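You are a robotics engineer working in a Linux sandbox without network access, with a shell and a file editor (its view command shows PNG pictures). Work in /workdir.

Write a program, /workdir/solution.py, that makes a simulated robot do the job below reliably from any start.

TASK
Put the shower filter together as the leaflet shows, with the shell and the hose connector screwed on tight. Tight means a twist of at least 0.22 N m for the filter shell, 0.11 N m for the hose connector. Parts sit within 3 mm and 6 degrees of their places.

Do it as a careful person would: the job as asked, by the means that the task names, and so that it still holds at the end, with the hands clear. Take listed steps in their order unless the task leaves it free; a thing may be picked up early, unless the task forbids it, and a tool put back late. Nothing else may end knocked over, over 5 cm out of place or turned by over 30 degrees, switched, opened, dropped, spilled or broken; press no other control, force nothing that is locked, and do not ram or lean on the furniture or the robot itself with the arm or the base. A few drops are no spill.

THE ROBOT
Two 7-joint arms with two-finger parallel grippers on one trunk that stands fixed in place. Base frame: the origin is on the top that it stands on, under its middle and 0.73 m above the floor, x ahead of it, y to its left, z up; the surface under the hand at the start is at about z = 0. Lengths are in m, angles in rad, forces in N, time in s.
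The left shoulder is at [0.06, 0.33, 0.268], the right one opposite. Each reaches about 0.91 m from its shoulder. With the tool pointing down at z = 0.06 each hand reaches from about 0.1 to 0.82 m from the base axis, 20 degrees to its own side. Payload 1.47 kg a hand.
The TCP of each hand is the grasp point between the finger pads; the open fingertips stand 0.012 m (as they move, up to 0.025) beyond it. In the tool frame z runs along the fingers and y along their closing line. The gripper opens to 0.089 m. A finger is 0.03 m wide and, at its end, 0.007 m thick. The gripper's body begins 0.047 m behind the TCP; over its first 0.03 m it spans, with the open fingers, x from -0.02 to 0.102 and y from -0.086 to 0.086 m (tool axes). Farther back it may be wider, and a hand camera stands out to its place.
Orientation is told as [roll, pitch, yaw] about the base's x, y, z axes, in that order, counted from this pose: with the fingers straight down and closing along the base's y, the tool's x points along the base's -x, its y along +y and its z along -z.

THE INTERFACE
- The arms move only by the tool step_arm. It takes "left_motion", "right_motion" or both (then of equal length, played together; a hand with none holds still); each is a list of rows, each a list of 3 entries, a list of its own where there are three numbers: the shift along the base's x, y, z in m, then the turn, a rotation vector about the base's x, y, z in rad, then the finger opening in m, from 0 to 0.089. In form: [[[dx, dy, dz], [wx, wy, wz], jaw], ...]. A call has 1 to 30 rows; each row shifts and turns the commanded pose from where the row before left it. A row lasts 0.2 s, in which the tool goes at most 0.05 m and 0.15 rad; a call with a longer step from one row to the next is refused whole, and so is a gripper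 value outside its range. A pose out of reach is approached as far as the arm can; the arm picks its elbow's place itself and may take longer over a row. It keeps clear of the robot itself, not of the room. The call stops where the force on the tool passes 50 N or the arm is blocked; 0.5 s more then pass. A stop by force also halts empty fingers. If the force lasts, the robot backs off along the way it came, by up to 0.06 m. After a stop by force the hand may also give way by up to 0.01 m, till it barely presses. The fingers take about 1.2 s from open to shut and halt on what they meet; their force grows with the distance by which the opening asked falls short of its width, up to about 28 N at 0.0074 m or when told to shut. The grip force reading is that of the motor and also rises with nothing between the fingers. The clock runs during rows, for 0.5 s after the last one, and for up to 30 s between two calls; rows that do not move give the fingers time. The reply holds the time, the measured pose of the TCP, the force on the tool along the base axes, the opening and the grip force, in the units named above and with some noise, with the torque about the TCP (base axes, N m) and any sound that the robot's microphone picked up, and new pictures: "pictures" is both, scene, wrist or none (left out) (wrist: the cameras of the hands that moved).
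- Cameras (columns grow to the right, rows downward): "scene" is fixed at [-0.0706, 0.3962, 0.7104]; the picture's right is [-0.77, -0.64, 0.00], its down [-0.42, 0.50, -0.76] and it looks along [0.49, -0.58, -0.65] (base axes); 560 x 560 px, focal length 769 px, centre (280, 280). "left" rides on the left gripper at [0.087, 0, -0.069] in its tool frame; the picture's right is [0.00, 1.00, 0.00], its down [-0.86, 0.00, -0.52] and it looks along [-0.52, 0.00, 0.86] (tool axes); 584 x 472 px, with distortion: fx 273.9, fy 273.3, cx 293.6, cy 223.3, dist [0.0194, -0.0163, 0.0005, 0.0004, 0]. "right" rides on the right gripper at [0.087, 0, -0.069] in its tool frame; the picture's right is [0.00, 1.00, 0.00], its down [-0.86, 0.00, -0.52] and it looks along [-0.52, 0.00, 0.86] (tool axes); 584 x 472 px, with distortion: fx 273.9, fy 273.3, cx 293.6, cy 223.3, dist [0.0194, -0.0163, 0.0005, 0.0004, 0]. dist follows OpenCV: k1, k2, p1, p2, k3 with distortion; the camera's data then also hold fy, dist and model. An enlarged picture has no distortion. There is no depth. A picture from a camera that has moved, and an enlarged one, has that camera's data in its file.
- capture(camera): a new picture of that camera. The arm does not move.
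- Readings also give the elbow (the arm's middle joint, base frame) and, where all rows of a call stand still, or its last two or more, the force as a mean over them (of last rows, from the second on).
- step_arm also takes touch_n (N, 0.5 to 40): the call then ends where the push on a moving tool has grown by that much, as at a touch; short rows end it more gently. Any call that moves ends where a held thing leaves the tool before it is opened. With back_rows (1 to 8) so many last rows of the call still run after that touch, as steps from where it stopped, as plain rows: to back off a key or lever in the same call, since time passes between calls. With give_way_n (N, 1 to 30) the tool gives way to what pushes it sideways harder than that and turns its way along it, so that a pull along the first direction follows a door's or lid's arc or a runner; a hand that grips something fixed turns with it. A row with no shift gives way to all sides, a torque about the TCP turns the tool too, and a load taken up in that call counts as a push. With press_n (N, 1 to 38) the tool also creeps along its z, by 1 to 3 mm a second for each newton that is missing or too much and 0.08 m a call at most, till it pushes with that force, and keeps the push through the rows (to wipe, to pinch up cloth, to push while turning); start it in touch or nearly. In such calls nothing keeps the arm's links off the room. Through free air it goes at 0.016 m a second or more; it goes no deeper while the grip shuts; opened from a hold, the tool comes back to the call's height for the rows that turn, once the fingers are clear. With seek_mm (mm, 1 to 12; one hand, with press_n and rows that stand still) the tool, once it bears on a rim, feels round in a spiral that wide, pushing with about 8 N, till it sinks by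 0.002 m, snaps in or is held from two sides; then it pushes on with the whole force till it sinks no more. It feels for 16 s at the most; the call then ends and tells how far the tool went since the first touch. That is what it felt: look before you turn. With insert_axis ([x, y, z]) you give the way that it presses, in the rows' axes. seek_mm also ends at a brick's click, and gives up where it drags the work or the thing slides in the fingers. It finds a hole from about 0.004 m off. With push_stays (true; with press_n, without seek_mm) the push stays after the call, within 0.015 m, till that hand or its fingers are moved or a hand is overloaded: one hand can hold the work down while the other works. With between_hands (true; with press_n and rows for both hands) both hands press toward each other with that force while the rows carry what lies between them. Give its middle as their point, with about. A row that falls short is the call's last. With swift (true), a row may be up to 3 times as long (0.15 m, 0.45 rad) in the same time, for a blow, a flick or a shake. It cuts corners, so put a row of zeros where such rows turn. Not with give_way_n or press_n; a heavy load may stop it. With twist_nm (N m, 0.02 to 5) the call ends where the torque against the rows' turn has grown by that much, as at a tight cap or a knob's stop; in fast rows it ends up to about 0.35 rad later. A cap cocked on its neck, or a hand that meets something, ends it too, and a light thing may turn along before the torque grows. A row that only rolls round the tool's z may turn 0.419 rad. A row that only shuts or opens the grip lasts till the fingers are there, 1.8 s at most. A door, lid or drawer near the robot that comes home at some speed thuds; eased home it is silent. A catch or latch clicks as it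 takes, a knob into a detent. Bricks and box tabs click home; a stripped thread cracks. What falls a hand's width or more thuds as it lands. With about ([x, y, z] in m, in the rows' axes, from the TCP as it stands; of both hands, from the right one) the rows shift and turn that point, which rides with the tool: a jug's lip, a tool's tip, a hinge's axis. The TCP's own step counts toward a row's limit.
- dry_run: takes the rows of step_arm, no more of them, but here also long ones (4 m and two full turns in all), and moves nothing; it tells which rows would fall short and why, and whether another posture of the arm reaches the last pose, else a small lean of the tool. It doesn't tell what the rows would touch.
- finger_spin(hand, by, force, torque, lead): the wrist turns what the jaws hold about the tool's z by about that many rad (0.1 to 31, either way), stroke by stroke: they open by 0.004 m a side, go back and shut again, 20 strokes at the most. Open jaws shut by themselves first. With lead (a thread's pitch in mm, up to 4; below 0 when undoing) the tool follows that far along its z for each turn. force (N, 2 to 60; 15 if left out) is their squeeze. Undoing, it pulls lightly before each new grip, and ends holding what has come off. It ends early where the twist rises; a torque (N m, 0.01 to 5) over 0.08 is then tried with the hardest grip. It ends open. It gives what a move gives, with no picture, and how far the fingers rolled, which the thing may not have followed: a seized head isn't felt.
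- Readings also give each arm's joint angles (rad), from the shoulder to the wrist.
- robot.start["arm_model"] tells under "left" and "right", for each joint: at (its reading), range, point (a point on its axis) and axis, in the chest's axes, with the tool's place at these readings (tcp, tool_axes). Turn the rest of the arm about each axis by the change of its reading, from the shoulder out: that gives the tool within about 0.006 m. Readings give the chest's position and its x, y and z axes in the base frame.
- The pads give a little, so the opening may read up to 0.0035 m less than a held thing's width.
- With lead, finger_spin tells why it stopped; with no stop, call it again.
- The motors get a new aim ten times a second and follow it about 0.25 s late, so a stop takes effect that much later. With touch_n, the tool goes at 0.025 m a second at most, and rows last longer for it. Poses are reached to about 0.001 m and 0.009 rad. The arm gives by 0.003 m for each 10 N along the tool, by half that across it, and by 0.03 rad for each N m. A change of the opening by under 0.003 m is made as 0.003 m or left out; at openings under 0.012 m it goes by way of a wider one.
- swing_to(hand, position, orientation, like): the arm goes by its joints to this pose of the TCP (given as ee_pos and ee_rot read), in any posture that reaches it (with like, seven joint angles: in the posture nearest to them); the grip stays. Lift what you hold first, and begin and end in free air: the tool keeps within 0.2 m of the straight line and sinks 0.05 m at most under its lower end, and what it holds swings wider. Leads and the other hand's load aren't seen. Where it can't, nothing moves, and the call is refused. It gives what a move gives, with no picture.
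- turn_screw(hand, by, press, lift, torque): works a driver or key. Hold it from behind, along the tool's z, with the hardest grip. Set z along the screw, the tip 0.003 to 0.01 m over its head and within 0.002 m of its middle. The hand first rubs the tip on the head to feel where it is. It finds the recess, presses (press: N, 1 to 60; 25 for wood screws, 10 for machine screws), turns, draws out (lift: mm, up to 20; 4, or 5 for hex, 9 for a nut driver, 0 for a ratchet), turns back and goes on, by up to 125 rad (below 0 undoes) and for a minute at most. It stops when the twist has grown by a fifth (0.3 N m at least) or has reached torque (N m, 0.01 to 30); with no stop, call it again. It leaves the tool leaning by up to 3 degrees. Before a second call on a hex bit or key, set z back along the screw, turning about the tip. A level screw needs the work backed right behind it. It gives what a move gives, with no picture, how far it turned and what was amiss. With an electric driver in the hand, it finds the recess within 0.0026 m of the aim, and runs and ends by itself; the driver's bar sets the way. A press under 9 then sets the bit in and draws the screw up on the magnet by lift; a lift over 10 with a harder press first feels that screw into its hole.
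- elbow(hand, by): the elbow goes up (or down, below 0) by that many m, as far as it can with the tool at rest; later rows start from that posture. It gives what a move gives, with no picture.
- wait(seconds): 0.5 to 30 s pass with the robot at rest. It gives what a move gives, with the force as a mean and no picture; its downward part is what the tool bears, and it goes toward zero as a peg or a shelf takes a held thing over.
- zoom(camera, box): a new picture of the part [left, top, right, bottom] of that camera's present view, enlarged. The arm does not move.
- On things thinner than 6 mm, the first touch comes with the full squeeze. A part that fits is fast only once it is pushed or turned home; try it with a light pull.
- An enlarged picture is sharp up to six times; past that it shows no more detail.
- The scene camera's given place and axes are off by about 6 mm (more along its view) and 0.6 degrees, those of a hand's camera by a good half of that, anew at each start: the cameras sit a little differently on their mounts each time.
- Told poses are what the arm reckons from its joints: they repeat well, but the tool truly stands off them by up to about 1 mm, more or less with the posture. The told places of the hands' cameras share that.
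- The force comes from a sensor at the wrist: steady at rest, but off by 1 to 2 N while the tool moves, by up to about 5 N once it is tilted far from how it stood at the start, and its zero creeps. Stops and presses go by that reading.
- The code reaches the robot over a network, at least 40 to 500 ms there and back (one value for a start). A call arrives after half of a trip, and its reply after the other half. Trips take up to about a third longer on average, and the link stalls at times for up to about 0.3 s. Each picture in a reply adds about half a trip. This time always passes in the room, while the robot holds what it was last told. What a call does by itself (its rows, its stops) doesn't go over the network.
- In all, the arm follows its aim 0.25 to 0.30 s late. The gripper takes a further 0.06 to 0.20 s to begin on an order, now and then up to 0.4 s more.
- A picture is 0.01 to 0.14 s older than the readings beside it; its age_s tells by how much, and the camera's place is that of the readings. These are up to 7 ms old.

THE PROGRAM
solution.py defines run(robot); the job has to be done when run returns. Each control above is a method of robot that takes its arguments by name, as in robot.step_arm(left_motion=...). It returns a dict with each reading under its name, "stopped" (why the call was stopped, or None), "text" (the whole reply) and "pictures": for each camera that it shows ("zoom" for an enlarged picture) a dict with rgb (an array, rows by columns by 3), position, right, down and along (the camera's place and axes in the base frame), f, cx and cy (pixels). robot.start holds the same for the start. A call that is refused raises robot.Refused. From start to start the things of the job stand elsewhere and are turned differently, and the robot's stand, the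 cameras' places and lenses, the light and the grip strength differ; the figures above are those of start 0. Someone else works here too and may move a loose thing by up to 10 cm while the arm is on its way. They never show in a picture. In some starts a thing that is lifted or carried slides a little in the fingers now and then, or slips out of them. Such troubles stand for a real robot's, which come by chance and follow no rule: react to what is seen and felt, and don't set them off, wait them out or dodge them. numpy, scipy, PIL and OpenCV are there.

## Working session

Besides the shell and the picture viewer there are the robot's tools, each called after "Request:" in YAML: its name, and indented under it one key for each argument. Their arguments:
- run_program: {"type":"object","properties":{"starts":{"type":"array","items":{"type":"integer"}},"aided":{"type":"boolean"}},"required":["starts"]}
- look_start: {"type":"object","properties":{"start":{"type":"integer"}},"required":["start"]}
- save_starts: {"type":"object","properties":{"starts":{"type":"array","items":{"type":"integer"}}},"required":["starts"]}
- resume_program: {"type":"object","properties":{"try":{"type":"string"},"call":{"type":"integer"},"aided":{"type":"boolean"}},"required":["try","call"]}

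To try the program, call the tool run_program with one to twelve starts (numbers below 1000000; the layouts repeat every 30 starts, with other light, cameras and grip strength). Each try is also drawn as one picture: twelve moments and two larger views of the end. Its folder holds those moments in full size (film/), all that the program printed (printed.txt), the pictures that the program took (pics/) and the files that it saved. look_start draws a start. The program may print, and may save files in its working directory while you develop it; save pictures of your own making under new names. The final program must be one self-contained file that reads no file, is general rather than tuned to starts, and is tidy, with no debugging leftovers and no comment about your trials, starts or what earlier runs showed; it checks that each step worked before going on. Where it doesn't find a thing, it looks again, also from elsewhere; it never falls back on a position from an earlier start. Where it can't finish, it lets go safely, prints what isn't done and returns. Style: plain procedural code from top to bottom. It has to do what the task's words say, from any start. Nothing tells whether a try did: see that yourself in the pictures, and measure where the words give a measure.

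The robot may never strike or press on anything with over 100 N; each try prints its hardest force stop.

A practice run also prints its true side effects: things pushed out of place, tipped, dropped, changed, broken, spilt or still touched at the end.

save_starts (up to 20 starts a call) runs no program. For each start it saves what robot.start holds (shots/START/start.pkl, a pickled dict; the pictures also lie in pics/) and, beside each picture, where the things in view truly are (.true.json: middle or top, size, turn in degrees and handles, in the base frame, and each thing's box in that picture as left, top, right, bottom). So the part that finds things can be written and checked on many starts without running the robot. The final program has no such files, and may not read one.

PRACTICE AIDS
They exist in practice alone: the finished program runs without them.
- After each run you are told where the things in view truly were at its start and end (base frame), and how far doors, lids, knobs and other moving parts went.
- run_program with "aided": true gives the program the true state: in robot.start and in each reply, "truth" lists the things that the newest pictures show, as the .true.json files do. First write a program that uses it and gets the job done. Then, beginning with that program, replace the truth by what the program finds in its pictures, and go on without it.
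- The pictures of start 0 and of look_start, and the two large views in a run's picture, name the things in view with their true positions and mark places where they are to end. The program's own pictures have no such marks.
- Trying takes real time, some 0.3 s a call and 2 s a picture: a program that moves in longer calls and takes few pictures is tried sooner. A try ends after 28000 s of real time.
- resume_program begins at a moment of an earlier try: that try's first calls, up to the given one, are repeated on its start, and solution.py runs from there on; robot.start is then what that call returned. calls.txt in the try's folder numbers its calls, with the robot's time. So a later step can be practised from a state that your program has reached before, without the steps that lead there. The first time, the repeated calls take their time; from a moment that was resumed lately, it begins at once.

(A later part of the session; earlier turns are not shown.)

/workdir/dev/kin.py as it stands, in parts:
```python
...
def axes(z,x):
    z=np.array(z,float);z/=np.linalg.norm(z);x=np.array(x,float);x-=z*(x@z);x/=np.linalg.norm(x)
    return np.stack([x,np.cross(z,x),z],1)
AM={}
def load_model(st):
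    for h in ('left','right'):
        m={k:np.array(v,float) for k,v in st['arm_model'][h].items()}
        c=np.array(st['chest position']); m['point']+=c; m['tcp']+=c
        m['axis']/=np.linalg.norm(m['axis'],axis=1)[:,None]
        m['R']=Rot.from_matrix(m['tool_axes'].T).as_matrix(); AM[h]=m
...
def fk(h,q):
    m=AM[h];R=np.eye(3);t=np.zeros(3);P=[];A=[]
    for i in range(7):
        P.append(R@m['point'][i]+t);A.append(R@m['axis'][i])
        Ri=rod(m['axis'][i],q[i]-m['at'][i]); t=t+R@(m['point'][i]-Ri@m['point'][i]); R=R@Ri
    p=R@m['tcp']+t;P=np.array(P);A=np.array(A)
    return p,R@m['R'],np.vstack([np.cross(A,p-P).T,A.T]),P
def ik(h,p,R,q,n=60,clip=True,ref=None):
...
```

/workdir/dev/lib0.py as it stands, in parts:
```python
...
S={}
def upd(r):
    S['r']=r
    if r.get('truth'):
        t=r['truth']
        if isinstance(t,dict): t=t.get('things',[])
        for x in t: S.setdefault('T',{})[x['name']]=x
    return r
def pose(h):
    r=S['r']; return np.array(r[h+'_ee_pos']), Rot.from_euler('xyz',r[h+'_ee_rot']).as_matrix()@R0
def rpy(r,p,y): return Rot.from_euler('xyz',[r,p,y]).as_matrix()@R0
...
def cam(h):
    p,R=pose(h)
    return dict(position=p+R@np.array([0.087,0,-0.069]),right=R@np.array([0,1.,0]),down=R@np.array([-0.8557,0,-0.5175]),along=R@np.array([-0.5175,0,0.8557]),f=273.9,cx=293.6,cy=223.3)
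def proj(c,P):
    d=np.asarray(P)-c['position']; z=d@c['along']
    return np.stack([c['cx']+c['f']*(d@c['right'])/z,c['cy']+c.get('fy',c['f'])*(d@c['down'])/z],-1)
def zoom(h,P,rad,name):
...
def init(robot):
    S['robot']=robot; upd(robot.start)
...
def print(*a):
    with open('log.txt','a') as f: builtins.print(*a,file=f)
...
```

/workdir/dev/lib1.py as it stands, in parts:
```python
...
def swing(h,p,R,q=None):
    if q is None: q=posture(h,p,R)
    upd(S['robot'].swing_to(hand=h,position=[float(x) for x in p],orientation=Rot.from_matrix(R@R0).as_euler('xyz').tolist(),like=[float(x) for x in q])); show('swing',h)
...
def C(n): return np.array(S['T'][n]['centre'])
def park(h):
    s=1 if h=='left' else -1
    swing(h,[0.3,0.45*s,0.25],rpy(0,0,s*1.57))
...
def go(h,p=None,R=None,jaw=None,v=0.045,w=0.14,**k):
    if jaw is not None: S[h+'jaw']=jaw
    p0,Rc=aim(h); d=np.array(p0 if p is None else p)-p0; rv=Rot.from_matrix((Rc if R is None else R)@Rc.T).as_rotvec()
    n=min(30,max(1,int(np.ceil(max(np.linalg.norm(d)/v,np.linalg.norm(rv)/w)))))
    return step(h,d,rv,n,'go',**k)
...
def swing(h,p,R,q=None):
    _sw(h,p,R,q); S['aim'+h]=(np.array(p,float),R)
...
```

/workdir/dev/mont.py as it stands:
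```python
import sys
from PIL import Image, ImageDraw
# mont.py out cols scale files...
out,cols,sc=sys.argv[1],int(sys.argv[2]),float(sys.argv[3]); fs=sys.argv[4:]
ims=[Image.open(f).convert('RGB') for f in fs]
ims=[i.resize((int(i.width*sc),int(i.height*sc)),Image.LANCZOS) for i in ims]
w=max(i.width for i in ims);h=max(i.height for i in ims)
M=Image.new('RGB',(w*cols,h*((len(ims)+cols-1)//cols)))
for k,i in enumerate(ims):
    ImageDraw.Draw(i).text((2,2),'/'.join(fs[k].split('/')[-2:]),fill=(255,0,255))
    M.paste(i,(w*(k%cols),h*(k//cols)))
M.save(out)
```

Request:
run_program:
  starts: [6,27]
  aided: true

```text
start 6: the program ran to its end; ended at 95 s after 63 calls; force stops 0; side effects: none; picture: runs/011_start6/film.png
truly, at the start (base frame, m): filter cup middle [0.307, -0.005, 0.038], turned 101.0 degrees; strainer middle [0.198, -0.002, 0.035], turned -31.0 degrees; pleated cartridge middle [0.391, -0.071, 0.039], turned 171.0 degrees; sealing ring middle [0.219, -0.172, 0.02], turned -95.0 degrees; filter shell middle [0.387, -0.256, 0.045], turned -39.0 degrees; hose connector middle [0.392, -0.134, 0.028], turned 94.0 degrees; teal work board middle [0.285, -0.052, 0.009], turned -95.0 degrees; shower filter leaflet middle [0.594, -0.004, 0.133], turned -89.0 degrees
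truly, at the end (base frame, m): filter cup middle [0.307, -0.005, 0.038], turned 102.0 degrees; strainer middle [0.308, -0.005, 0.059], turned -31.0 degrees; pleated cartridge middle [0.308, -0.005, 0.071], turned 171.0 degrees; sealing ring middle [0.306, -0.005, 0.062], turned -95.0 degrees; filter shell middle [0.387, -0.256, 0.045], turned -39.0 degrees; hose connector middle [0.392, -0.134, 0.028], turned 94.0 degrees; teal work board middle [0.285, -0.052, 0.009], turned -95.0 degrees; face cloth middle [0.462, 0.493, 0.018], its own corners [[0.52, 0.495, 0.003], [0.496, 0.391, 0.018], [0.442, 0.371, 0.029], [0.519, 0.609, 0.003]], 29% lying open; shower filter leaflet middle [0.594, -0.004, 0.133], turned -89.0 degrees

start 27: the program ran to its end; ended at 318 s after 155 calls; force stops 0; side effects: none; picture: runs/011_start27/film.png
truly, at the start (base frame, m): filter cup middle [0.3, 0.016, 0.038], turned -88.0 degrees; strainer middle [0.196, 0.062, 0.035], turned 61.0 degrees; pleated cartridge middle [0.408, 0.022, 0.039], turned -49.0 degrees; sealing ring middle [0.249, -0.11, 0.02], turned -88.0 degrees; filter shell middle [0.398, -0.141, 0.045], turned -85.0 degrees; hose connector middle [0.359, 0.105, 0.028], turned 156.0 degrees; shower filter leaflet middle [0.584, 0.105, 0.133], turned -86.0 degrees; teal work board middle [0.3, 0.016, 0.009], turned -88.0 degrees
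truly, at the end (base frame, m): filter cup middle [0.309, 0.025, 0.038], turned -135.0 degrees; strainer middle [0.309, 0.025, 0.059], turned 11.0 degrees; pleated cartridge middle [0.308, 0.025, 0.071], turned -96.0 degrees; sealing ring middle [0.309, 0.025, 0.053], turned -128.0 degrees; filter shell middle [0.309, 0.025, 0.097], turned -95.0 degrees; hose connector middle [0.309, 0.025, 0.14], turned 157.0 degrees; teal work board middle [0.301, 0.017, 0.009], turned -88.0 degrees; face cloth middle [0.462, 0.543, 0.018], its own corners [[0.52, 0.545, 0.003], [0.496, 0.441, 0.018], [0.442, 0.421, 0.029], [0.519, 0.659, 0.003]], 29% lying open; shower filter leaflet middle [0.584, 0.105, 0.133], turned -86.0 degrees
```

```bash
cd /workdir/runs/; ls -d 01*; grep -v "^swing\|^go.*g[0-9]*$" 011*/log.txt | sed 's/ (right hand)//' | cut -c1-190; python3 ../dev/mont.py /tmp/a.png 5 0.45 01[12]*/w*.png
```

```text
010_start3
011_start27
011_start6
011_start27/log.txt:grip r 9 | 195.7 62.0 180.1 | 0.00 0.00 -1.57 |F -0.1 -0.3 0.0 |Mz 0.0 w29.4 g0
011_start27/log.txt:grip r 13 | 195.9 62.0 70.0 | 0.00 0.00 -1.57 |F 0.0 0.0 0.2 |Mz 0.01 w12.2 g28
011_start27/log.txt:step r 20 | 299.2 15.9 93.6 | 0.00 0.00 -1.57 |F -0.5 -0.1 1.4 |Mz 0.01 w12.2 g28 stopped in row 10: TOUCH
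011_start27/log.txt:   TRUE iner [0.3, 0.016, 0.059] 59.0 0  cup [0.3, 0.016, 0.038] -88.0 0
011_start27/log.txt:grip r 21 | 299.3 15.9 93.6 | -0.00 0.00 -1.57 |F 0.0 -0.3 0.3 |Mz 0.0 w29.4 g0
011_start27/log.txt:step r 22 | 299.9 15.0 163.6 | 0.00 0.00 -1.57 |F -0.1 -0.6 -0.2 |Mz -0.01 w29.4 g0
011_start27/log.txt:grip r 26 | 407.9 21.6 179.4 | -0.00 0.00 -1.57 |F -0.4 -0.2 0.0 |Mz 0.0 w69.4 g0
011_start27/log.txt:grip r 32 | 407.5 21.7 72.0 | -0.00 0.00 -1.57 |F -0.5 -0.5 0.2 |Mz 0.0 w43.2 g28
011_start27/log.txt:step r 39 | 300.4 16.0 103.9 | -0.00 0.00 -1.57 |F -0.3 -0.2 0.8 |Mz 0.01 w43.2 g27 stopped in row 13: TOUCH
011_start27/log.txt:   TRUE idge [0.301, 0.016, 0.071] -48.0 0  cup [0.3, 0.016, 0.038] -88.0 0
011_start27/log.txt:grip r 41 | 300.4 16.0 103.8 | -0.00 0.00 -1.57 |F -0.2 -0.5 0.1 |Mz 0.0 w70.4 g0
011_start27/log.txt:step r 42 | 299.7 15.4 174.4 | 0.00 0.00 -1.57 |F 0.2 -0.1 0.3 |Mz 0.0 w70.4 g0
011_start27/log.txt:grip r 47 | 248.4 -110.2 179.5 | 0.00 -0.00 0.04 |F -0.1 -0.8 0.1 |Mz 0.0 w19.5 g0
011_start27/log.txt:grip r 51 | 248.8 -109.9 43.3 | 0.00 -0.00 0.04 |F 0.0 -0.3 -0.1 |Mz 0.01 w25.6 g0
011_start27/log.txt:grip r 52 | 248.9 -109.9 43.2 | 0.00 -0.00 0.04 |F -0.5 -0.2 0.3 |Mz 0.01 w28.8 g0
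011_start27/log.txt:grip r 53 | 248.9 -109.9 43.2 | 0.00 -0.00 0.04 |F -0.3 -0.1 0.1 |Mz 0.01 w31.4 g0
011_start27/log.txt:grip r 55 | 248.8 -110.1 43.9 | 0.00 -0.00 0.04 |F -0.2 -0.1 0.1 |Mz 0.01 w34.9 g0
011_start27/log.txt:step r 58 | 248.3 -110.7 138.8 | 0.00 -0.00 0.04 |F -0.1 -0.1 0.1 |Mz 0.0 w34.9 g0
011_start27/log.txt:   TRUE ring [0.249, -0.11, 0.117] -88.0 0
011_start27/log.txt:step r 61 | 299.6 16.5 138.8 | 0.00 -0.00 0.04 |F -0.3 -0.2 0.1 |Mz 0.01 w34.9 g0
011_start27/log.txt:step r 62 | 299.5 16.0 138.7 | 0.00 -0.00 0.04 |F -0.6 -0.5 -0.2 |Mz 0.01 w34.9 g0
011_start27/log.txt:step r 64 | 299.4 15.9 124.1 | 0.00 -0.00 0.04 |F 0.0 -0.4 0.6 |Mz 0.01 w35.2 g0 stopped in row 8: TOUCH
011_start27/log.txt:   TRUE ring [0.301, 0.016, 0.102] -88.0 0  cup [0.3, 0.016, 0.038] -88.0 0
011_start27/log.txt:grip r 66 | 299.1 16.2 125.2 | 0.00 -0.00 0.04 |F 0.3 -0.7 2.8 |Mz 0.01 w20.5 g0
011_start27/log.txt:   TRUE ring [0.3, 0.016, 0.061] -86.0 17  cup [0.3, 0.016, 0.038] -88.0 0
011_start27/log.txt:step r 67 | 298.8 16.0 144.3 | 0.00 -0.00 0.04 |F 0.0 -0.2 0.1 |Mz 0.0 w20.5 g0
011_start27/log.txt:grip r 70 | 299.3 16.6 137.2 | -0.01 0.00 0.00 |F -0.2 -0.2 0.3 |Mz 0.01 w49.3 g0
011_start27/log.txt:go r 75 | 300.3 16.5 94.7 | -0.01 0.00 0.00 |F -0.1 -0.3 0.4 |Mz 0.01 w49.3 g1 stopped in row 17: TOUCH
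011_start27/log.txt:   TRUE ring [0.3, 0.016, 0.061] -86.0 17  cup [0.3, 0.016, 0.038] -88.0 0
011_start27/log.txt:grip r 76 | 299.8 15.7 94.7 | -0.01 0.00 0.00 |F -0.6 0.1 0.1 |Mz 0.01 w54.4 g0
011_start27/log.txt:   TRUE ring [0.3, 0.016, 0.061] -86.0 17  cup [0.3, 0.016, 0.038] -88.0 0
011_start27/log.txt:step r 78 | 300.1 16.7 91.7 | -0.01 0.00 0.00 |F -0.2 -0.4 0.1 |Mz 0.01 w54.4 g0 stopped in row 4: TOUCH
011_start27/log.txt:   TRUE ring [0.3, 0.016, 0.061] -86.0 16  cup [0.3, 0.016, 0.038] -88.0 0
011_start27/log.txt:grip r 82 | 299.6 15.6 138.3 | 0.00 -0.00 -1.05 |F -0.1 -0.2 0.2 |Mz 0.01 w49.3 g0
011_start27/log.txt:go r 87 | 299.3 15.9 93.6 | 0.00 -0.00 -1.05 |F -0.1 0.0 0.0 |Mz 0.01 w49.3 g0 stopped in row 17: TOUCH
011_start27/log.txt:   TRUE ring [0.3, 0.016, 0.061] -86.0 15  cup [0.3, 0.016, 0.038] -88.0 0
011_start27/log.txt:grip r 88 | 299.4 16.0 93.7 | 0.00 -0.00 -1.05 |F -0.1 0.1 0.0 |Mz 0.01 w54.4 g0
011_start27/log.txt:   TRUE ring [0.3, 0.016, 0.061] -86.0 15  cup [0.3, 0.016, 0.038] -88.0 0
011_start27/log.txt:step r 90 | 299.4 15.2 89.5 | 0.00 -0.00 -1.05 |F 0.3 0.3 0.4 |Mz 0.01 w54.4 g0 stopped in row 5: TOUCH
011_start27/log.txt:   TRUE ring [0.3, 0.016, 0.061] -86.0 15  cup [0.3, 0.016, 0.038] -89.0 0
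011_start27/log.txt:grip r 95 | 300.4 16.5 138.5 | 0.00 0.00 -2.10 |F -0.3 -0.2 0.1 |Mz 0.01 w49.3 g0
011_start27/log.txt:go r 99 | 300.1 16.0 91.4 | 0.00 0.00 -2.10 |F 0.0 -0.1 -0.1 |Mz 0.01 w49.3 g0 stopped in row 18: TOUCH
011_start27/log.txt:   TRUE ring [0.3, 0.016, 0.061] -86.0 16  cup [0.3, 0.016, 0.038] -88.0 0
011_start27/log.txt:grip r 101 | 300.2 16.1 91.6 | 0.00 0.00 -2.10 |F 0.0 -0.1 -0.1 |Mz 0.01 w54.4 g0
011_start27/log.txt:   TRUE ring [0.3, 0.016, 0.061] -86.0 16  cup [0.3, 0.016, 0.038] -88.0 0
011_start27/log.txt:step r 103 | 300.3 16.1 78.0 | -0.00 0.00 -2.10 |F -0.2 -0.5 1.2 |Mz 0.01 w54.4 g0 stopped in row 8: TOUCH
011_start27/log.txt:   TRUE ring [0.3, 0.016, 0.053] -81.0 0  cup [0.3, 0.016, 0.038] -88.0 0
011_start27/log.txt:grip r 110 | 397.3 -140.9 180.0 | 0.00 0.00 -0.50 |F 0.2 0.1 0.1 |Mz 0.01 w80.3 g0
011_start27/log.txt:grip r 116 | 397.6 -141.5 58.3 | 0.00 0.00 -0.49 |F -0.6 -0.2 0.1 |Mz 0.0 w58.2 g28
011_start27/log.txt:   TRUE filter shell [0.3, 0.016, 0.147] -85.0 0
011_start27/log.txt:   TRUE filter cup [0.3, 0.016, 0.038] -88.0 0
011_start27/log.txt:step r 124 | 300.2 16.0 115.7 | 0.00 0.00 -0.49 |F -0.2 -0.3 0.7 |Mz 0.01 w58.2 g27 stopped in row 11: TOUCH
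011_start27/log.txt:   TRUE hell [0.3, 0.016, 0.1] -85.0 0  cup [0.301, 0.016, 0.038] -88.0 0
011_start27/log.txt:step r 127 | 300.7 16.4 115.6 | -0.00 0.00 -0.49 |F -2.1 -3.3 8.8 |Mz 0.04 w58.2 g27
011_start27/log.txt:   TRUE hell [0.301, 0.017, 0.1] -85.0 0  cup [0.301, 0.017, 0.038] -88.0 0
011_start27/log.txt:step r 129 | 300.3 16.5 115.3 | -0.01 -0.00 -1.50 |F -2.2 -2.5 6.4 |Mz 0.02 w58.2 g27
011_start27/log.txt:   TRUE hell [0.301, 0.017, 0.099] -143.0 0  cup [0.301, 0.017, 0.038] -89.0 0
011_start27/log.txt:step r 131 | 300.5 18.4 115.2 | -0.00 0.01 -2.50 |F -1.3 1.3 6.6 |Mz 0.05 w58.2 g27
011_start27/log.txt:   TRUE hell [0.302, 0.019, 0.099] 160.0 0  cup [0.302, 0.019, 0.038] -97.0 0
011_start27/log.txt:step r 134 | 301.2 18.9 114.7 | -0.01 0.00 2.78 |F -0.7 2.2 7.5 |Mz 0.02 w58.2 g27
011_start27/log.txt:   TRUE hell [0.303, 0.018, 0.098] 103.0 1  cup [0.303, 0.019, 0.038] -100.0 1
011_start27/log.txt:grip r 136 | 301.2 18.8 114.7 | -0.01 0.00 2.78 |F -0.3 -0.1 0.5 |Mz 0.01 w79.7 g0
011_start27/log.txt:grip r 143 | 300.6 15.9 110.9 | 0.01 -0.00 -0.50 |F 0.4 1.2 2.4 |Mz 0.01 w59.2 g27
011_start27/log.txt:step r 145 | 301.3 16.8 110.3 | 0.00 0.00 -1.50 |F -0.1 0.2 8.7 |Mz 0.02 w59.2 g28
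011_start27/log.txt:   TRUE hell [0.302, 0.017, 0.098] 46.0 1  cup [0.303, 0.017, 0.038] -104.0 1
011_start27/log.txt:step r 147 | 301.1 16.4 109.8 | 0.00 -0.00 -2.50 |F 0.1 -0.2 7.5 |Mz 0.02 w59.2 g27
011_start27/log.txt:   TRUE hell [0.302, 0.016, 0.097] -12.0 1  cup [0.303, 0.016, 0.038] -108.0 1
011_start27/log.txt:step r 150 | 300.7 16.6 109.3 | 0.00 -0.00 2.79 |F -0.7 -1.0 8.2 |Mz 0.04 w59.2 g28
011_start27/log.txt:   TRUE hell [0.302, 0.016, 0.097] -69.0 1  cup [0.301, 0.016, 0.038] -113.0 1
011_start27/log.txt:grip r 152 | 300.5 16.3 109.2 | -0.00 -0.00 2.78 |F -0.3 0.0 0.1 |Mz 0.0 w80.3 g0
011_start27/log.txt:grip r 159 | 300.1 16.0 106.2 | 0.01 0.00 -0.50 |F -0.3 -0.3 0.2 |Mz 0.01 w59.2 g28
011_start27/log.txt:step r 161 | 300.7 17.9 99.5 | 0.00 0.00 -1.50 |F -6.0 -4.6 19.9 |Mz 0.03 w58.2 g26
011_start27/log.txt:   TRUE hell [0.302, 0.017, 0.097] -121.0 1  cup [0.301, 0.016, 0.038] -115.0 1
011_start27/log.txt:step r 163 | 302.5 18.4 94.2 | 0.01 0.01 -2.50 |F -1.3 -4.0 20.1 |Mz 0.04 w58.2 g26
011_start27/log.txt:   TRUE hell [0.302, 0.017, 0.096] -177.0 0  cup [0.302, 0.017, 0.038] -116.0 0
011_start27/log.txt:step r 166 | 303.3 16.5 85.1 | 0.01 0.00 2.78 |F -1.7 -7.9 21.0 |Mz 0.06 w58.2 g26
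011_start27/log.txt:   TRUE hell [0.301, 0.018, 0.095] 125.0 0  cup [0.301, 0.017, 0.038] -116.0 0
011_start27/log.txt:grip r 168 | 303.0 16.0 85.2 | 0.01 0.00 2.78 |F -0.6 -0.2 0.1 |Mz 0.01 w79.7 g0
011_start27/log.txt:grip r 176 | 300.7 17.5 84.7 | 0.01 -0.01 -0.50 |F -4.5 -5.1 19.5 |Mz -0.04 w58.9 g27
011_start27/log.txt:step r 178 | 302.0 18.9 84.4 | 0.01 -0.01 -1.50 |F -4.0 -3.7 23.4 |Mz 0.05 w58.9 g27
011_start27/log.txt:   TRUE hell [0.304, 0.017, 0.096] -122.0 1  cup [0.303, 0.018, 0.038] -116.0 1
011_start27/log.txt:step r 180 | 303.8 19.1 83.5 | 0.01 -0.01 -2.49 |F -1.6 -3.6 25.0 |Mz 0.03 w58.9 g27
011_start27/log.txt:   TRUE hell [0.303, 0.017, 0.096] -179.0 1  cup [0.304, 0.018, 0.038] -117.0 1
011_start27/log.txt:step r 182 | 303.4 18.0 83.2 | 0.01 -0.00 2.79 |F -0.4 -5.9 25.2 |Mz 0.05 w58.9 g27
011_start27/log.txt:   TRUE hell [0.303, 0.018, 0.096] 124.0 1  cup [0.303, 0.018, 0.038] -117.0 1
011_start27/log.txt:grip r 185 | 303.1 17.5 83.4 | 0.01 -0.01 2.79 |F -0.2 -0.2 0.4 |Mz 0.01 w80.0 g0
011_start27/log.txt:grip r 192 | 302.8 19.1 84.5 | 0.01 -0.01 -0.50 |F -5.7 -5.6 28.9 |Mz -0.02 w58.9 g27
011_start27/log.txt:step r 195 | 303.5 19.6 84.0 | 0.01 -0.00 -1.50 |F -2.0 -3.2 24.9 |Mz 0.04 w58.9 g28
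011_start27/log.txt:   TRUE hell [0.305, 0.018, 0.096] -123.0 1  cup [0.305, 0.019, 0.038] -115.0 0
011_start27/log.txt:step r 197 | 304.1 19.5 83.8 | 0.00 0.00 -2.50 |F 0.1 -3.7 24.4 |Mz 0.06 w58.9 g27
011_start27/log.txt:   TRUE hell [0.304, 0.018, 0.096] 180.0 1  cup [0.305, 0.019, 0.038] -116.0 1
011_start27/log.txt:step r 199 | 304.0 19.2 83.3 | 0.00 0.00 2.77 |F -0.3 -5.9 24.5 |Mz 0.05 w58.9 g28
011_start27/log.txt:   TRUE hell [0.304, 0.019, 0.096] 122.0 1  cup [0.304, 0.019, 0.038] -115.0 1
011_start27/log.txt:grip r 202 | 303.6 18.8 83.4 | 0.01 -0.00 2.77 |F 0.1 -0.2 0.9 |Mz 0.01 w80.0 g0
011_start27/log.txt:grip r 209 | 303.2 19.9 84.2 | 0.00 -0.01 -0.50 |F -2.7 -4.7 27.7 |Mz 0.0 w58.9 g28
011_start27/log.txt:grip r 212 | 302.5 19.0 84.9 | 0.00 -0.01 -0.50 |F -0.2 0.2 1.2 |Mz 0.01 w80.0 g0
011_start27/log.txt:step r 213 | 300.0 15.9 140.3 | -0.00 0.00 -0.50 |F -0.3 0.0 0.4 |Mz 0.0 w80.0 g0
011_start27/log.txt:   TRUE hell [0.304, 0.019, 0.097] -65.0 0  cup [0.304, 0.019, 0.038] -114.0 0
011_start27/log.txt:grip r 218 | 359.8 106.3 179.8 | 0.00 0.00 -0.50 |F -0.5 0.0 0.2 |Mz 0.01 w49.9 g0
011_start27/log.txt:grip r 223 | 360.1 105.5 37.8 | 0.00 0.00 -0.50 |F 0.5 -0.2 0.4 |Mz 0.01 w30.1 g27
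011_start27/log.txt:   TRUE hose connector [0.304, 0.019, 0.16] 156.0 0
011_start27/log.txt:   TRUE filter shell [0.304, 0.019, 0.097] -65.0 0
011_start27/log.txt:step r 229 | 304.2 18.3 151.5 | -0.00 0.00 -0.50 |F -0.3 -0.2 0.4 |Mz 0.01 w30.1 g28 stopped in row 6: TOUCH
011_start27/log.txt:   TRUE ctor [0.304, 0.019, 0.142] 156.0 1  cup [0.304, 0.018, 0.038] -113.0 0
011_start27/log.txt:step r 232 | 305.1 19.6 151.5 | -0.01 0.00 -0.50 |F -2.0 -2.5 8.8 |Mz 0.03 w29.4 g28
011_start27/log.txt:   TRUE ctor [0.305, 0.02, 0.142] 156.0 1  cup [0.304, 0.019, 0.038] -113.0 1
011_start27/log.txt:step r 234 | 304.4 19.7 151.4 | -0.00 -0.00 -1.50 |F -1.9 -1.9 6.4 |Mz 0.02 w29.4 g28
011_start27/log.txt:   TRUE ctor [0.305, 0.021, 0.142] 99.0 1  cup [0.304, 0.02, 0.038] -115.0 1
011_start27/log.txt:step r 236 | 304.9 20.5 151.2 | 0.00 0.00 -2.50 |F -2.3 -0.4 7.4 |Mz 0.02 w29.4 g28
011_start27/log.txt:   TRUE ctor [0.308, 0.021, 0.141] 42.0 2  cup [0.304, 0.02, 0.039] -118.0 2
011_start27/log.txt:step r 238 | 304.5 20.5 150.8 | -0.00 0.00 2.78 |F -1.7 0.2 6.6 |Mz 0.03 w29.4 g28
011_start27/log.txt:   TRUE ctor [0.307, 0.02, 0.141] -15.0 2  cup [0.304, 0.021, 0.039] -122.0 2
011_start27/log.txt:grip r 240 | 304.4 20.6 150.9 | 0.00 0.01 2.78 |F -0.3 0.2 0.2 |Mz 0.01 w49.9 g0
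011_start27/log.txt:grip r 248 | 304.1 19.3 146.5 | 0.01 -0.00 -0.50 |F 0.0 0.2 0.6 |Mz 0.01 w29.1 g28
011_start27/log.txt:step r 250 | 303.7 20.3 145.8 | -0.00 -0.01 -1.50 |F -2.9 -1.9 8.8 |Mz 0.03 w29.1 g27
011_start27/log.txt:   TRUE ctor [0.305, 0.023, 0.141] -72.0 1  cup [0.304, 0.022, 0.038] -123.0 1
011_start27/log.txt:step r 252 | 303.0 20.8 145.8 | -0.00 -0.01 -2.50 |F -4.0 0.1 8.2 |Mz 0.04 w29.1 g28
011_start27/log.txt:   TRUE ctor [0.306, 0.022, 0.14] -130.0 1  cup [0.305, 0.022, 0.038] -124.0 1
011_start27/log.txt:step r 254 | 304.2 21.2 145.6 | -0.01 -0.01 2.79 |F -2.8 1.5 9.0 |Mz 0.0 w29.1 g28
011_start27/log.txt:   TRUE ctor [0.308, 0.02, 0.14] 173.0 2  cup [0.305, 0.022, 0.039] -127.0 2
011_start27/log.txt:grip r 256 | 303.9 21.2 145.6 | -0.01 -0.00 2.79 |F -0.1 0.1 -0.1 |Mz 0.01 w50.6 g0
011_start27/log.txt:grip r 263 | 304.5 19.7 142.7 | 0.01 0.00 -0.51 |F 0.3 1.3 2.8 |Mz 0.01 w29.4 g27
011_start27/log.txt:step r 266 | 305.1 22.0 142.1 | 0.01 0.01 -1.49 |F -6.4 -4.7 24.6 |Mz 0.06 w29.4 g28
011_start27/log.txt:   TRUE ctor [0.306, 0.024, 0.139] 116.0 1  cup [0.305, 0.023, 0.038] -128.0 1
011_start27/log.txt:step r 268 | 305.2 22.9 141.6 | 0.00 0.02 -2.50 |F -5.1 -2.6 22.8 |Mz 0.03 w29.4 g28
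011_start27/log.txt:   TRUE ctor [0.308, 0.024, 0.139] 58.0 1  cup [0.306, 0.023, 0.038] -130.0 1
011_start27/log.txt:step r 270 | 305.6 24.1 141.0 | -0.00 0.01 2.78 |F -5.2 -1.6 26.3 |Mz -0.01 w29.4 g28
011_start27/log.txt:   TRUE ctor [0.309, 0.023, 0.139] 0.0 1  cup [0.306, 0.024, 0.038] -133.0 1
011_start27/log.txt:grip r 272 | 304.9 23.5 141.1 | 0.00 0.01 2.78 |F -0.4 -0.4 0.0 |Mz 0.01 w49.6 g0
011_start27/log.txt:grip r 280 | 306.2 21.9 137.4 | 0.01 -0.01 -0.50 |F -3.2 -2.5 20.2 |Mz -0.05 w41.3 g23
011_start27/log.txt:step r 282 | 305.4 22.8 137.1 | 0.01 0.00 -1.50 |F -5.7 -3.5 23.8 |Mz 0.04 w40.3 g26
011_start27/log.txt:   TRUE ctor [0.308, 0.025, 0.14] 105.0 1  cup [0.306, 0.024, 0.038] -133.0 1
011_start27/log.txt:step r 284 | 305.5 24.1 136.9 | 0.00 0.01 -2.50 |F -5.8 -1.1 25.2 |Mz 0.01 w39.7 g24
011_start27/log.txt:   TRUE ctor [0.31, 0.025, 0.139] 48.0 2  cup [0.307, 0.025, 0.038] -134.0 2
011_start27/log.txt:step r 286 | 305.4 25.0 137.4 | -0.01 -0.00 2.79 |F -5.6 -0.1 26.3 |Mz 0.01 w37.8 g24
011_start27/log.txt:   TRUE ctor [0.309, 0.025, 0.139] -8.0 1  cup [0.307, 0.025, 0.038] -136.0 1
011_start27/log.txt:grip r 289 | 305.0 25.2 140.9 | -0.00 -0.00 2.79 |F -0.5 -0.1 0.0 |Mz 0.01 w50.6 g0
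011_start27/log.txt:grip r 296 | 306.3 22.8 134.3 | 0.03 -0.01 -0.51 |F -3.1 -2.1 19.7 |Mz -0.05 w48.0 g24
011_start27/log.txt:step r 299 | 305.6 24.0 134.0 | 0.02 0.01 -1.51 |F -5.3 -1.5 23.7 |Mz 0.05 w47.7 g23
011_start27/log.txt:   TRUE ctor [0.309, 0.026, 0.139] 105.0 1  cup [0.308, 0.025, 0.038] -135.0 1
011_start27/log.txt:step r 302 | 305.7 25.0 134.0 | 0.01 0.01 -2.51 |F -5.1 1.1 23.9 |Mz 0.02 w46.7 g27
011_start27/log.txt:   TRUE ctor [0.309, 0.025, 0.139] 48.0 1  cup [0.308, 0.025, 0.038] -136.0 1
011_start27/log.txt:step r 304 | 306.2 24.8 134.1 | -0.00 0.00 2.77 |F -4.2 0.4 25.2 |Mz 0.02 w44.8 g27
011_start27/log.txt:   TRUE ctor [0.308, 0.024, 0.138] -9.0 0  cup [0.308, 0.025, 0.038] -137.0 0
011_start27/log.txt:grip r 307 | 307.1 25.4 137.6 | -0.01 0.01 2.77 |F -0.4 -0.3 0.3 |Mz 0.01 w49.6 g0
011_start27/log.txt:grip r 314 | 307.3 23.3 132.9 | 0.03 -0.01 -0.50 |F -3.3 -2.5 25.0 |Mz -0.04 w50.6 g26
011_start27/log.txt:grip r 317 | 307.4 23.8 137.1 | 0.03 -0.01 -0.50 |F -0.5 0.2 0.2 |Mz 0.01 w49.9 g0
011_start27/log.txt:step r 318 | 304.1 18.5 189.1 | 0.02 -0.01 -0.50 |F -0.6 -0.6 0.3 |Mz 0.01 w49.9 g0
011_start27/log.txt:   TRUE ctor [0.309, 0.025, 0.14] 157.0 0  cup [0.309, 0.025, 0.038] -135.0 0
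011_start6/log.txt:grip r 8 | 197.8 -1.9 179.7 | 0.00 0.00 -1.57 |F 0.2 0.2 0.0 |Mz 0.0 w30.0 g0
011_start6/log.txt:grip r 12 | 197.9 -2.3 69.6 | 0.00 0.00 -1.57 |F 0.3 -0.1 0.1 |Mz 0.0 w12.0 g21
011_start6/log.txt:step r 18 | 306.4 -5.1 93.7 | 0.00 0.00 -1.57 |F 0.0 -0.1 0.6 |Mz 0.0 w12.0 g21 stopped in row 10: TOUCH
011_start6/log.txt:   TRUE iner [0.307, -0.005, 0.059] -31.0 0  cup [0.307, -0.005, 0.038] 101.0 0
011_start6/log.txt:grip r 19 | 306.4 -5.1 93.7 | 0.00 0.00 -1.57 |F -0.2 0.1 0.0 |Mz 0.0 w30.0 g0
011_start6/log.txt:step r 20 | 306.8 -5.1 163.6 | 0.00 0.00 -1.57 |F 0.3 0.1 0.1 |Mz 0.0 w30.0 g0
011_start6/log.txt:grip r 24 | 391.2 -70.8 179.6 | 0.00 0.00 -1.57 |F -0.2 0.3 -0.1 |Mz 0.0 w70.0 g0
011_start6/log.txt:grip r 29 | 390.9 -70.6 72.1 | 0.00 0.00 -1.57 |F 0.0 0.0 0.0 |Mz 0.0 w43.5 g21
011_start6/log.txt:step r 36 | 307.3 -5.1 103.8 | 0.00 0.00 -1.57 |F 0.2 0.3 0.6 |Mz -0.01 w43.5 g21 stopped in row 13: TOUCH
011_start6/log.txt:   TRUE idge [0.307, -0.005, 0.071] 171.0 0  cup [0.307, -0.005, 0.038] 101.0 0
011_start6/log.txt:grip r 38 | 307.3 -5.1 103.7 | 0.00 0.00 -1.57 |F 0.0 0.0 0.0 |Mz 0.0 w70.0 g0
011_start6/log.txt:step r 39 | 306.9 -5.3 173.5 | 0.00 0.00 -1.57 |F -0.1 -0.2 -0.2 |Mz 0.0 w70.0 g0
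011_start6/log.txt:grip r 44 | 219.1 -172.5 179.9 | 0.00 0.00 -0.09 |F 0.1 0.0 0.3 |Mz 0.0 w20.4 g0
011_start6/log.txt:grip r 47 | 218.4 -172.2 43.5 | 0.00 0.00 -0.09 |F -0.1 -0.1 0.1 |Mz 0.0 w25.6 g0
011_start6/log.txt:grip r 48 | 218.5 -172.2 43.4 | 0.00 0.00 -0.09 |F -0.1 0.0 0.0 |Mz 0.0 w28.4 g0
011_start6/log.txt:grip r 49 | 218.5 -172.2 43.4 | 0.00 0.00 -0.09 |F -0.2 0.0 -0.1 |Mz 0.0 w32.1 g0
011_start6/log.txt:grip r 50 | 218.5 -172.2 43.3 | 0.00 0.00 -0.09 |F 0.0 0.0 -0.1 |Mz 0.0 w34.4 g0
011_start6/log.txt:step r 53 | 218.4 -172.4 138.9 | 0.00 0.00 -0.09 |F -0.2 0.0 0.0 |Mz 0.0 w34.4 g0
011_start6/log.txt:   TRUE ring [0.218, -0.172, 0.116] -95.0 0
011_start6/log.txt:step r 56 | 308.0 -4.7 138.2 | -0.00 0.00 -0.09 |F 0.0 -0.1 0.1 |Mz 0.0 w34.4 g0
011_start6/log.txt:step r 57 | 307.0 -4.6 139.3 | 0.00 0.00 -0.09 |F 0.0 -0.1 0.1 |Mz 0.0 w34.4 g0
011_start6/log.txt:step r 59 | 307.2 -4.7 124.1 | 0.00 0.00 -0.09 |F -0.2 -0.1 0.6 |Mz 0.0 w34.4 g0 stopped in row 8: TOUCH
011_start6/log.txt:   TRUE ring [0.307, -0.004, 0.101] -95.0 0  cup [0.307, -0.005, 0.038] 101.0 0
011_start6/log.txt:grip r 60 | 307.4 -4.9 126.0 | -0.00 0.00 -0.09 |F -0.9 -2.1 4.3 |Mz 0.0 w20.9 g1
011_start6/log.txt:   TRUE ring [0.307, -0.004, 0.062] -95.0 12  cup [0.307, -0.004, 0.038] 101.0 1
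011_start6/log.txt:step r 61 | 306.9 -5.7 144.4 | 0.00 0.00 -0.09 |F 0.0 -0.1 -0.2 |Mz 0.0 w20.4 g0
011_start6/log.txt:grip r 64 | 306.7 -5.7 137.8 | 0.00 -0.00 -0.00 |F 0.0 0.0 0.0 |Mz 0.01 w49.1 g0
011_start6/log.txt:go r 68 | 307.0 -5.0 91.3 | 0.00 -0.00 -0.00 |F 0.0 0.2 0.0 |Mz 0.01 w49.6 g0 stopped in row 18: TOUCH
011_start6/log.txt:   TRUE ring [0.306, -0.005, 0.062] -95.0 13  cup [0.307, -0.005, 0.038] 101.0 0
011_start6/log.txt:grip r 70 | 307.0 -5.0 91.2 | 0.00 -0.00 -0.00 |F -0.1 0.2 -0.2 |Mz 0.01 w54.5 g0
011_start6/log.txt:   TRUE ring [0.306, -0.005, 0.062] -95.0 13  cup [0.307, -0.005, 0.038] 101.0 0
011_start6/log.txt:step r 71 | 307.3 -4.6 88.1 | 0.00 -0.00 -0.00 |F -0.1 0.2 0.9 |Mz 0.01 w54.5 g0 stopped in row 4: TOUCH
011_start6/log.txt:   TRUE ring [0.306, -0.005, 0.062] -95.0 13  cup [0.307, -0.005, 0.038] 101.0 0
011_start6/log.txt:grip r 76 | 306.4 -5.9 138.4 | -0.01 0.00 -1.05 |F -0.1 -0.1 -0.2 |Mz 0.01 w49.1 g0
011_start6/log.txt:go r 80 | 306.7 -5.6 94.6 | -0.01 0.00 -1.05 |F -0.1 -0.2 0.4 |Mz 0.0 w49.1 g0 stopped in row 17: TOUCH
011_start6/log.txt:   TRUE ring [0.306, -0.005, 0.062] -95.0 13  cup [0.307, -0.005, 0.038] 101.0 0
011_start6/log.txt:grip r 81 | 306.7 -5.5 94.5 | -0.01 0.00 -1.05 |F -0.1 -0.1 0.1 |Mz 0.0 w54.5 g0
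011_start6/log.txt:   TRUE ring [0.306, -0.005, 0.062] -95.0 13  cup [0.307, -0.005, 0.038] 101.0 0
011_start6/log.txt:step r 83 | 306.6 -5.5 88.9 | -0.01 0.00 -1.05 |F 0.5 0.5 -0.2 |Mz 0.0 w54.5 g0 stopped in row 5: TOUCH
011_start6/log.txt:   TRUE ring [0.305, -0.006, 0.062] -95.0 14  cup [0.306, -0.005, 0.039] 102.0 2
011_start6/log.txt:grip r 87 | 306.6 -5.1 138.9 | 0.00 0.00 -2.10 |F -0.1 0.1 0.0 |Mz 0.0 w49.1 g0
011_start6/log.txt:go r 92 | 306.9 -4.7 93.3 | 0.00 0.00 -2.10 |F 0.0 -0.2 0.2 |Mz 0.0 w49.6 g0 stopped in row 17: TOUCH
011_start6/log.txt:   TRUE ring [0.306, -0.005, 0.062] -95.0 13  cup [0.307, -0.005, 0.038] 102.0 0
011_start6/log.txt:grip r 93 | 306.8 -4.8 93.3 | 0.00 0.00 -2.10 |F -0.1 0.0 -0.1 |Mz 0.0 w54.5 g0
011_start6/log.txt:   TRUE ring [0.306, -0.005, 0.062] -95.0 13  cup [0.307, -0.005, 0.038] 102.0 0
011_start6/log.txt:step r 94 | 306.9 -4.7 91.5 | 0.01 0.00 -2.10 |F 0.0 0.2 0.0 |Mz 0.01 w54.5 g0 stopped in row 3: TOUCH
011_start6/log.txt:   TRUE ring [0.306, -0.005, 0.062] -95.0 13  cup [0.307, -0.005, 0.038] 102.0 0
```

```bash
cd /workdir; cat > /tmp/t.py <<'E'
import sys,re; sys.path.insert(0,'dev')
from kin import *
np.set_printoptions(precision=2,suppress=True,linewidth=160)
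load_model(pickle.load(open('shots/1/start.pkl','rb')))
rng=np.random.default_rng(0)
for site in ([0.22,0.05],[0.22,-0.1],[0.3,0.05]):
  for az in (-110,-90,-70):
    t=np.radians(10);a=np.radians(az)
    R=axes([np.cos(a)*np.cos(t),np.sin(a)*np.cos(t),-np.sin(t)],[0,0,1]); out=[]
    for k in range(150):
        r=AM['left']['range']; q,e=ik('left',np.array([*site,0.035]),R,rng.uniform(r[:,0],r[:,1]),n=40)
        P=fk('left',q)[3]
        if e<1e-3 and P[3,2]>0.25 and P[5,2]>0.11 and abs(q[0])<1.8 and abs(q[2])<2: out.append((min((q-r[:,0]).min(),(r[:,1]-q).min()),q,P[3],P[5]))
    out.sort(key=lambda o:-o[0]); print(site,az,len(out))
    for o in out[:6:3]: print('  ',round(o[0],2),*o[1:])
E
python3 /tmp/t.py
```

```text
[0.22, 0.05] -110 4
   0.35 [-1.29  1.44  0.86  2.81 -0.22  0.37 -2.08] [0.18 0.6  0.27] [0.24 0.3  0.11]
   0.05 [ 1.59  1.22 -1.06  2.72  2.04  2.44 -3.01] [0.1  0.05 0.34] [0.29 0.27 0.15]
[0.22, 0.05] -90 8
   0.18 [ 1.69  1.03 -0.88  2.97  2.54  2.29 -2.85] [0.07 0.06 0.39] [0.2  0.28 0.15]
   0.17 [ 1.8   1.14 -0.85  2.99  2.74  2.36 -2.7 ] [0.03 0.05 0.36] [0.19 0.28 0.15]
[0.22, 0.05] -70 14
   0.12 [0.31 0.56 0.11 3.04 2.35 1.67 2.78] [0.25 0.26 0.49] [0.17 0.28 0.15]
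   0.02 [ 0.98  0.57 -0.27  3.08  2.63  1.89  3.04] [0.18 0.17 0.49] [0.15 0.27 0.15]
[0.22, -0.1] -110 2
   0.18 [ 1.49  0.74 -0.69  2.51  2.17  1.75 -2.87] [0.11 0.11 0.46] [0.28 0.12 0.15]
[0.22, -0.1] -90 4
   0.64 [-0.44  1.25  1.02  2.52  2.27  0.6   2.37] [0.34 0.41 0.33] [0.27 0.13 0.13]
   0.39 [-0.18  0.9   0.87  2.58  2.27  0.91  2.66] [0.31 0.34 0.42] [0.26 0.13 0.14]
[0.22, -0.1] -70 5
   0.4 [-0.21  1.11  0.9   2.69  2.66  1.21  2.26] [0.34 0.35 0.37] [0.2  0.14 0.13]
   0.12 [0.51 0.6  0.52 2.74 2.94 1.45 2.83] [0.22 0.21 0.48] [0.16 0.12 0.15]
[0.3, 0.05] -110 12
   0.58 [-1.16  1.4   1.02  2.58  0.05  0.51 -2.16] [0.22 0.58 0.29] [0.32 0.29 0.12]
   0.09 [ 1.35  1.19 -1.08  2.48  1.92  2.35 -2.96] [0.17 0.07 0.35] [0.37 0.27 0.15]
[0.3, 0.05] -90 7
   0.37 [ 1.61  1.25 -1.01  2.79  2.56  2.38 -2.64] [0.09 0.04 0.33] [0.26 0.28 0.14]
   0.18 [ 1.42  1.01 -0.97  2.75  2.25  2.19 -2.88] [0.14 0.08 0.4 ] [0.28 0.28 0.15]
[0.3, 0.05] -70 9
   0.37 [-0.93  0.99  0.89  2.79  2.04  0.79  2.53] [0.25 0.52 0.4 ] [0.26 0.28 0.14]
   0.19 [-0.07  0.52  0.32  2.86  2.19  1.39  2.87] [0.25 0.33 0.5 ] [0.24 0.27 0.15]
```

```bash
cd /workdir; cat > dev/exp2.py <<'E'
PICS=[]
def snap(h,box,tag):
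    r=S['robot'].zoom(camera=h,box=[int(b) for b in box]); z=dict(r['pictures']['zoom']); z.update(hand=h,tag=tag,truth=r['truth'],tcp=pose(h)); upd(dict(S['r'],truth=r['truth'])); PICS.append(z)
def close(h,P,rad,tag):
    c=cam(h); u=proj(c,P); s=rad*c['f']/((np.asarray(P)-c['position'])@c['along'])
    snap(h,[max(0,u[0]-s),max(0,u[1]-s),min(584,u[0]+s),min(472,u[1]+s)],tag)
def run(robot):
    init(robot); load_model(robot.start)
    hs=['left','right'] if pose('left')[0][1]+pose('right')[0][1]<0 else ['right','left']
    for h in hs:
        s=1 if h=='left' else -1
        go(h,[0.36,s*max(0.22,s*pose(h)[0][1]),0.35])
    for h in hs:
        s=1 if h=='left' else -1
        swing(h,[0.34,0.2*s,0.36],axes([0.15,0,-1],[1,0,0]))
    for h in hs:
        snap(h,[0,0,320,259],'over'); snap(h,[264,0,584,259],'over')
    if abs(C('filter cup')[0]-0.286)<.001:
        swing('left',[0.4,0.3,0.35],axes([-0.3,-0.5,-0.4],[0,0,-1])); snap('left',[0,0,584,472],'mast')
        park('left'); h='right'
        for n in ['filter cup','strainer','sealing ring','filter shell','hose connector','pleated cartridge']:
            c=C(n)
            for k,(yaw,tilt) in enumerate(((0,0),(-1.57,0),(3.14,0),(1.9,0),(-1.57,0.6),(2.3,0.65))):
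                if n=='strainer' and k==0 or n=='pleated cartridge' and k==4: continue
                R=rpy(0,-tilt,yaw)
                p=c-R[:,2]*0.14 if not tilt else c-R@np.array([0.087-0.22*0.5,0,-0.069+0.22*0.86])
                try:
                    swing(h,[p[0],p[1],0.2],R); go(h,p); close(h,c,0.045,n); go(h,[p[0],p[1],0.2])
                except robot.Refused as e: print(e)
    pickle.dump(PICS,open('pics.pkl','wb'))
E
cat dev/lib0.py dev/kin.py dev/lib1.py dev/exp2.py > solution.py
```

```text
(no output)
```

Request:
run_program:
  starts: [0,1,17,24]
  aided: true

```text
start 0: the program ran to its end; ended at 12 s after 8 calls; force stops 0; side effects: none; picture: runs/012_start0/film.png
truly, at the start (base frame, m): filter cup middle [0.338, 0.105, 0.033], turned 127.0 degrees; strainer middle [0.197, -0.094, 0.035], turned 89.0 degrees; pleated cartridge middle [0.41, -0.116, 0.039], turned 171.0 degrees; sealing ring middle [0.236, -0.28, 0.02], turned -95.0 degrees; filter shell middle [0.429, -0.207, 0.045], turned 177.0 degrees; hose connector middle [0.487, -0.005, 0.013], turned 124.0 degrees; shower filter leaflet middle [0.6, -0.173, 0.133], turned -90.0 degrees; teal work board middle [0.302, -0.16, 0.009], turned -95.0 degrees; face cloth middle [0.462, 0.393, 0.018], its own corners [[0.519, 0.395, 0.003], [0.496, 0.291, 0.018], [0.442, 0.271, 0.029], [0.519, 0.509, 0.003]], 29% lying open
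truly, at the end (base frame, m): filter cup middle [0.338, 0.105, 0.033], turned 127.0 degrees; strainer middle [0.197, -0.094, 0.035], turned 89.0 degrees; pleated cartridge middle [0.41, -0.116, 0.039], turned 171.0 degrees; sealing ring middle [0.236, -0.28, 0.02], turned -95.0 degrees; filter shell middle [0.429, -0.207, 0.045], turned 177.0 degrees; hose connector middle [0.487, -0.005, 0.013], turned 124.0 degrees; teal work board middle [0.302, -0.16, 0.009], turned -95.0 degrees; shower filter leaflet middle [0.6, -0.173, 0.133], turned -90.0 degrees; face cloth middle [0.462, 0.393, 0.018], its own corners [[0.519, 0.395, 0.003], [0.496, 0.291, 0.018], [0.442, 0.271, 0.029], [0.519, 0.509, 0.003]], 29% lying open

start 1: the program ran to its end; ended at 192 s after 141 calls; force stops 0; side effects: none; picture: runs/012_start1/film.png
truly, at the start (base frame, m): filter cup middle [0.286, -0.003, 0.038], turned 12.0 degrees; strainer middle [0.137, 0.036, 0.035], turned -12.0 degrees; pleated cartridge middle [0.322, 0.176, 0.039], turned -94.0 degrees; sealing ring middle [0.203, -0.106, 0.02], turned -94.0 degrees; filter shell middle [0.362, -0.111, 0.045], turned 50.0 degrees; hose connector middle [0.357, 0.102, 0.028], turned 127.0 degrees; shower filter leaflet middle [0.551, 0.086, 0.133], turned -91.0 degrees; teal work board middle [0.267, 0.015, 0.009], turned -94.0 degrees; face cloth middle [0.412, 0.543, 0.018], its own corners [[0.47, 0.545, 0.003], [0.446, 0.441, 0.018], [0.392, 0.421, 0.029], [0.469, 0.659, 0.003]], 29% lying open
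truly, at the end (base frame, m): filter cup middle [0.286, -0.003, 0.038], turned 12.0 degrees; strainer middle [0.137, 0.036, 0.035], turned -12.0 degrees; pleated cartridge middle [0.322, 0.176, 0.039], turned -94.0 degrees; filter shell middle [0.362, -0.111, 0.045], turned 50.0 degrees; hose connector middle [0.357, 0.102, 0.028], turned 127.0 degrees; shower filter leaflet middle [0.554, 0.086, 0.133], turned -91.0 degrees; teal work board middle [0.267, 0.015, 0.009], turned -94.0 degrees; face cloth middle [0.412, 0.543, 0.018], its own corners [[0.47, 0.545, 0.003], [0.446, 0.441, 0.018], [0.392, 0.421, 0.029], [0.469, 0.659, 0.003]], 29% lying open

start 17: the program ran to its end; ended at 12 s after 8 calls; force stops 0; side effects: none; picture: runs/012_start17/film.png
truly, at the start (base frame, m): filter cup middle [0.404, 0.297, 0.029], turned -8.0 degrees; strainer middle [0.176, 0.036, 0.032], turned -67.0 degrees; pleated cartridge middle [0.39, 0.038, 0.039], turned -118.0 degrees; sealing ring middle [0.269, -0.123, 0.02], turned -91.0 degrees; filter shell middle [0.413, -0.128, 0.045], turned -119.0 degrees; hose connector middle [0.407, 0.108, 0.028], turned -158.0 degrees; teal work board middle [0.326, 0.001, 0.009], turned -91.0 degrees; shower filter leaflet middle [0.587, 0.041, 0.133], turned -90.0 degrees
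truly, at the end (base frame, m): filter cup middle [0.404, 0.297, 0.029], turned -8.0 degrees; strainer middle [0.176, 0.036, 0.032], turned -67.0 degrees; pleated cartridge middle [0.39, 0.038, 0.039], turned -118.0 degrees; sealing ring middle [0.269, -0.123, 0.02], turned -91.0 degrees; filter shell middle [0.413, -0.128, 0.045], turned -119.0 degrees; hose connector middle [0.407, 0.108, 0.028], turned -158.0 degrees; shower filter leaflet middle [0.587, 0.041, 0.133], turned -90.0 degrees; teal work board middle [0.326, 0.001, 0.009], turned -91.0 degrees

start 24: the program ran to its end; ended at 13 s after 8 calls; force stops 0; side effects: none; picture: runs/012_start24/film.png
truly, at the start (base frame, m): filter cup middle [0.295, -0.088, 0.038], turned 167.0 degrees; strainer middle [0.114, -0.034, 0.031], turned 43.0 degrees; pleated cartridge middle [0.334, 0.052, 0.039], turned -168.0 degrees; sealing ring middle [0.215, -0.175, 0.02], turned -90.0 degrees; filter shell middle [0.34, -0.22, 0.045], turned 144.0 degrees; hose connector middle [0.365, -0.07, 0.028], turned -74.0 degrees; shower filter leaflet middle [0.533, -0.074, 0.133], turned -91.0 degrees; teal work board middle [0.27, -0.05, 0.009], turned -90.0 degrees
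truly, at the end (base frame, m): filter cup middle [0.295, -0.088, 0.038], turned 167.0 degrees; strainer middle [0.114, -0.034, 0.031], turned 43.0 degrees; pleated cartridge middle [0.334, 0.052, 0.039], turned -168.0 degrees; sealing ring middle [0.215, -0.175, 0.02], turned -90.0 degrees; filter shell middle [0.34, -0.22, 0.045], turned 144.0 degrees; hose connector middle [0.365, -0.07, 0.028], turned -74.0 degrees; shower filter leaflet middle [0.533, -0.074, 0.133], turned -91.0 degrees; teal work board middle [0.27, -0.05, 0.009], turned -90.0 degrees
```

```bash
cd /workdir/runs/; grep -hv "g0$" 012*/log.txt | cut -c1-250 | head; ls 012_start0/pics | tr '\n' ' '; python3 ../dev/mont.py /tmp/a.png 4 0.6 012_start0/pics/*zoom.png 012_start17/pics/*zoom.png  $(ls 012_start24/pics/*zoom.png | head -3) $(ls 012_start1/pics/*zoom.png | sed -n 5p)
```

```text
it found no way there; nothing moved
it found no way there; nothing moved
000_left.json 000_left.png 000_right.json 000_right.png 000_scene.json 000_scene.png 006_zoom.json 006_zoom.png 007_zoom.json 007_zoom.png 008_zoom.json 008_zoom.png 009_zoom.json 009_zoom.png 
```

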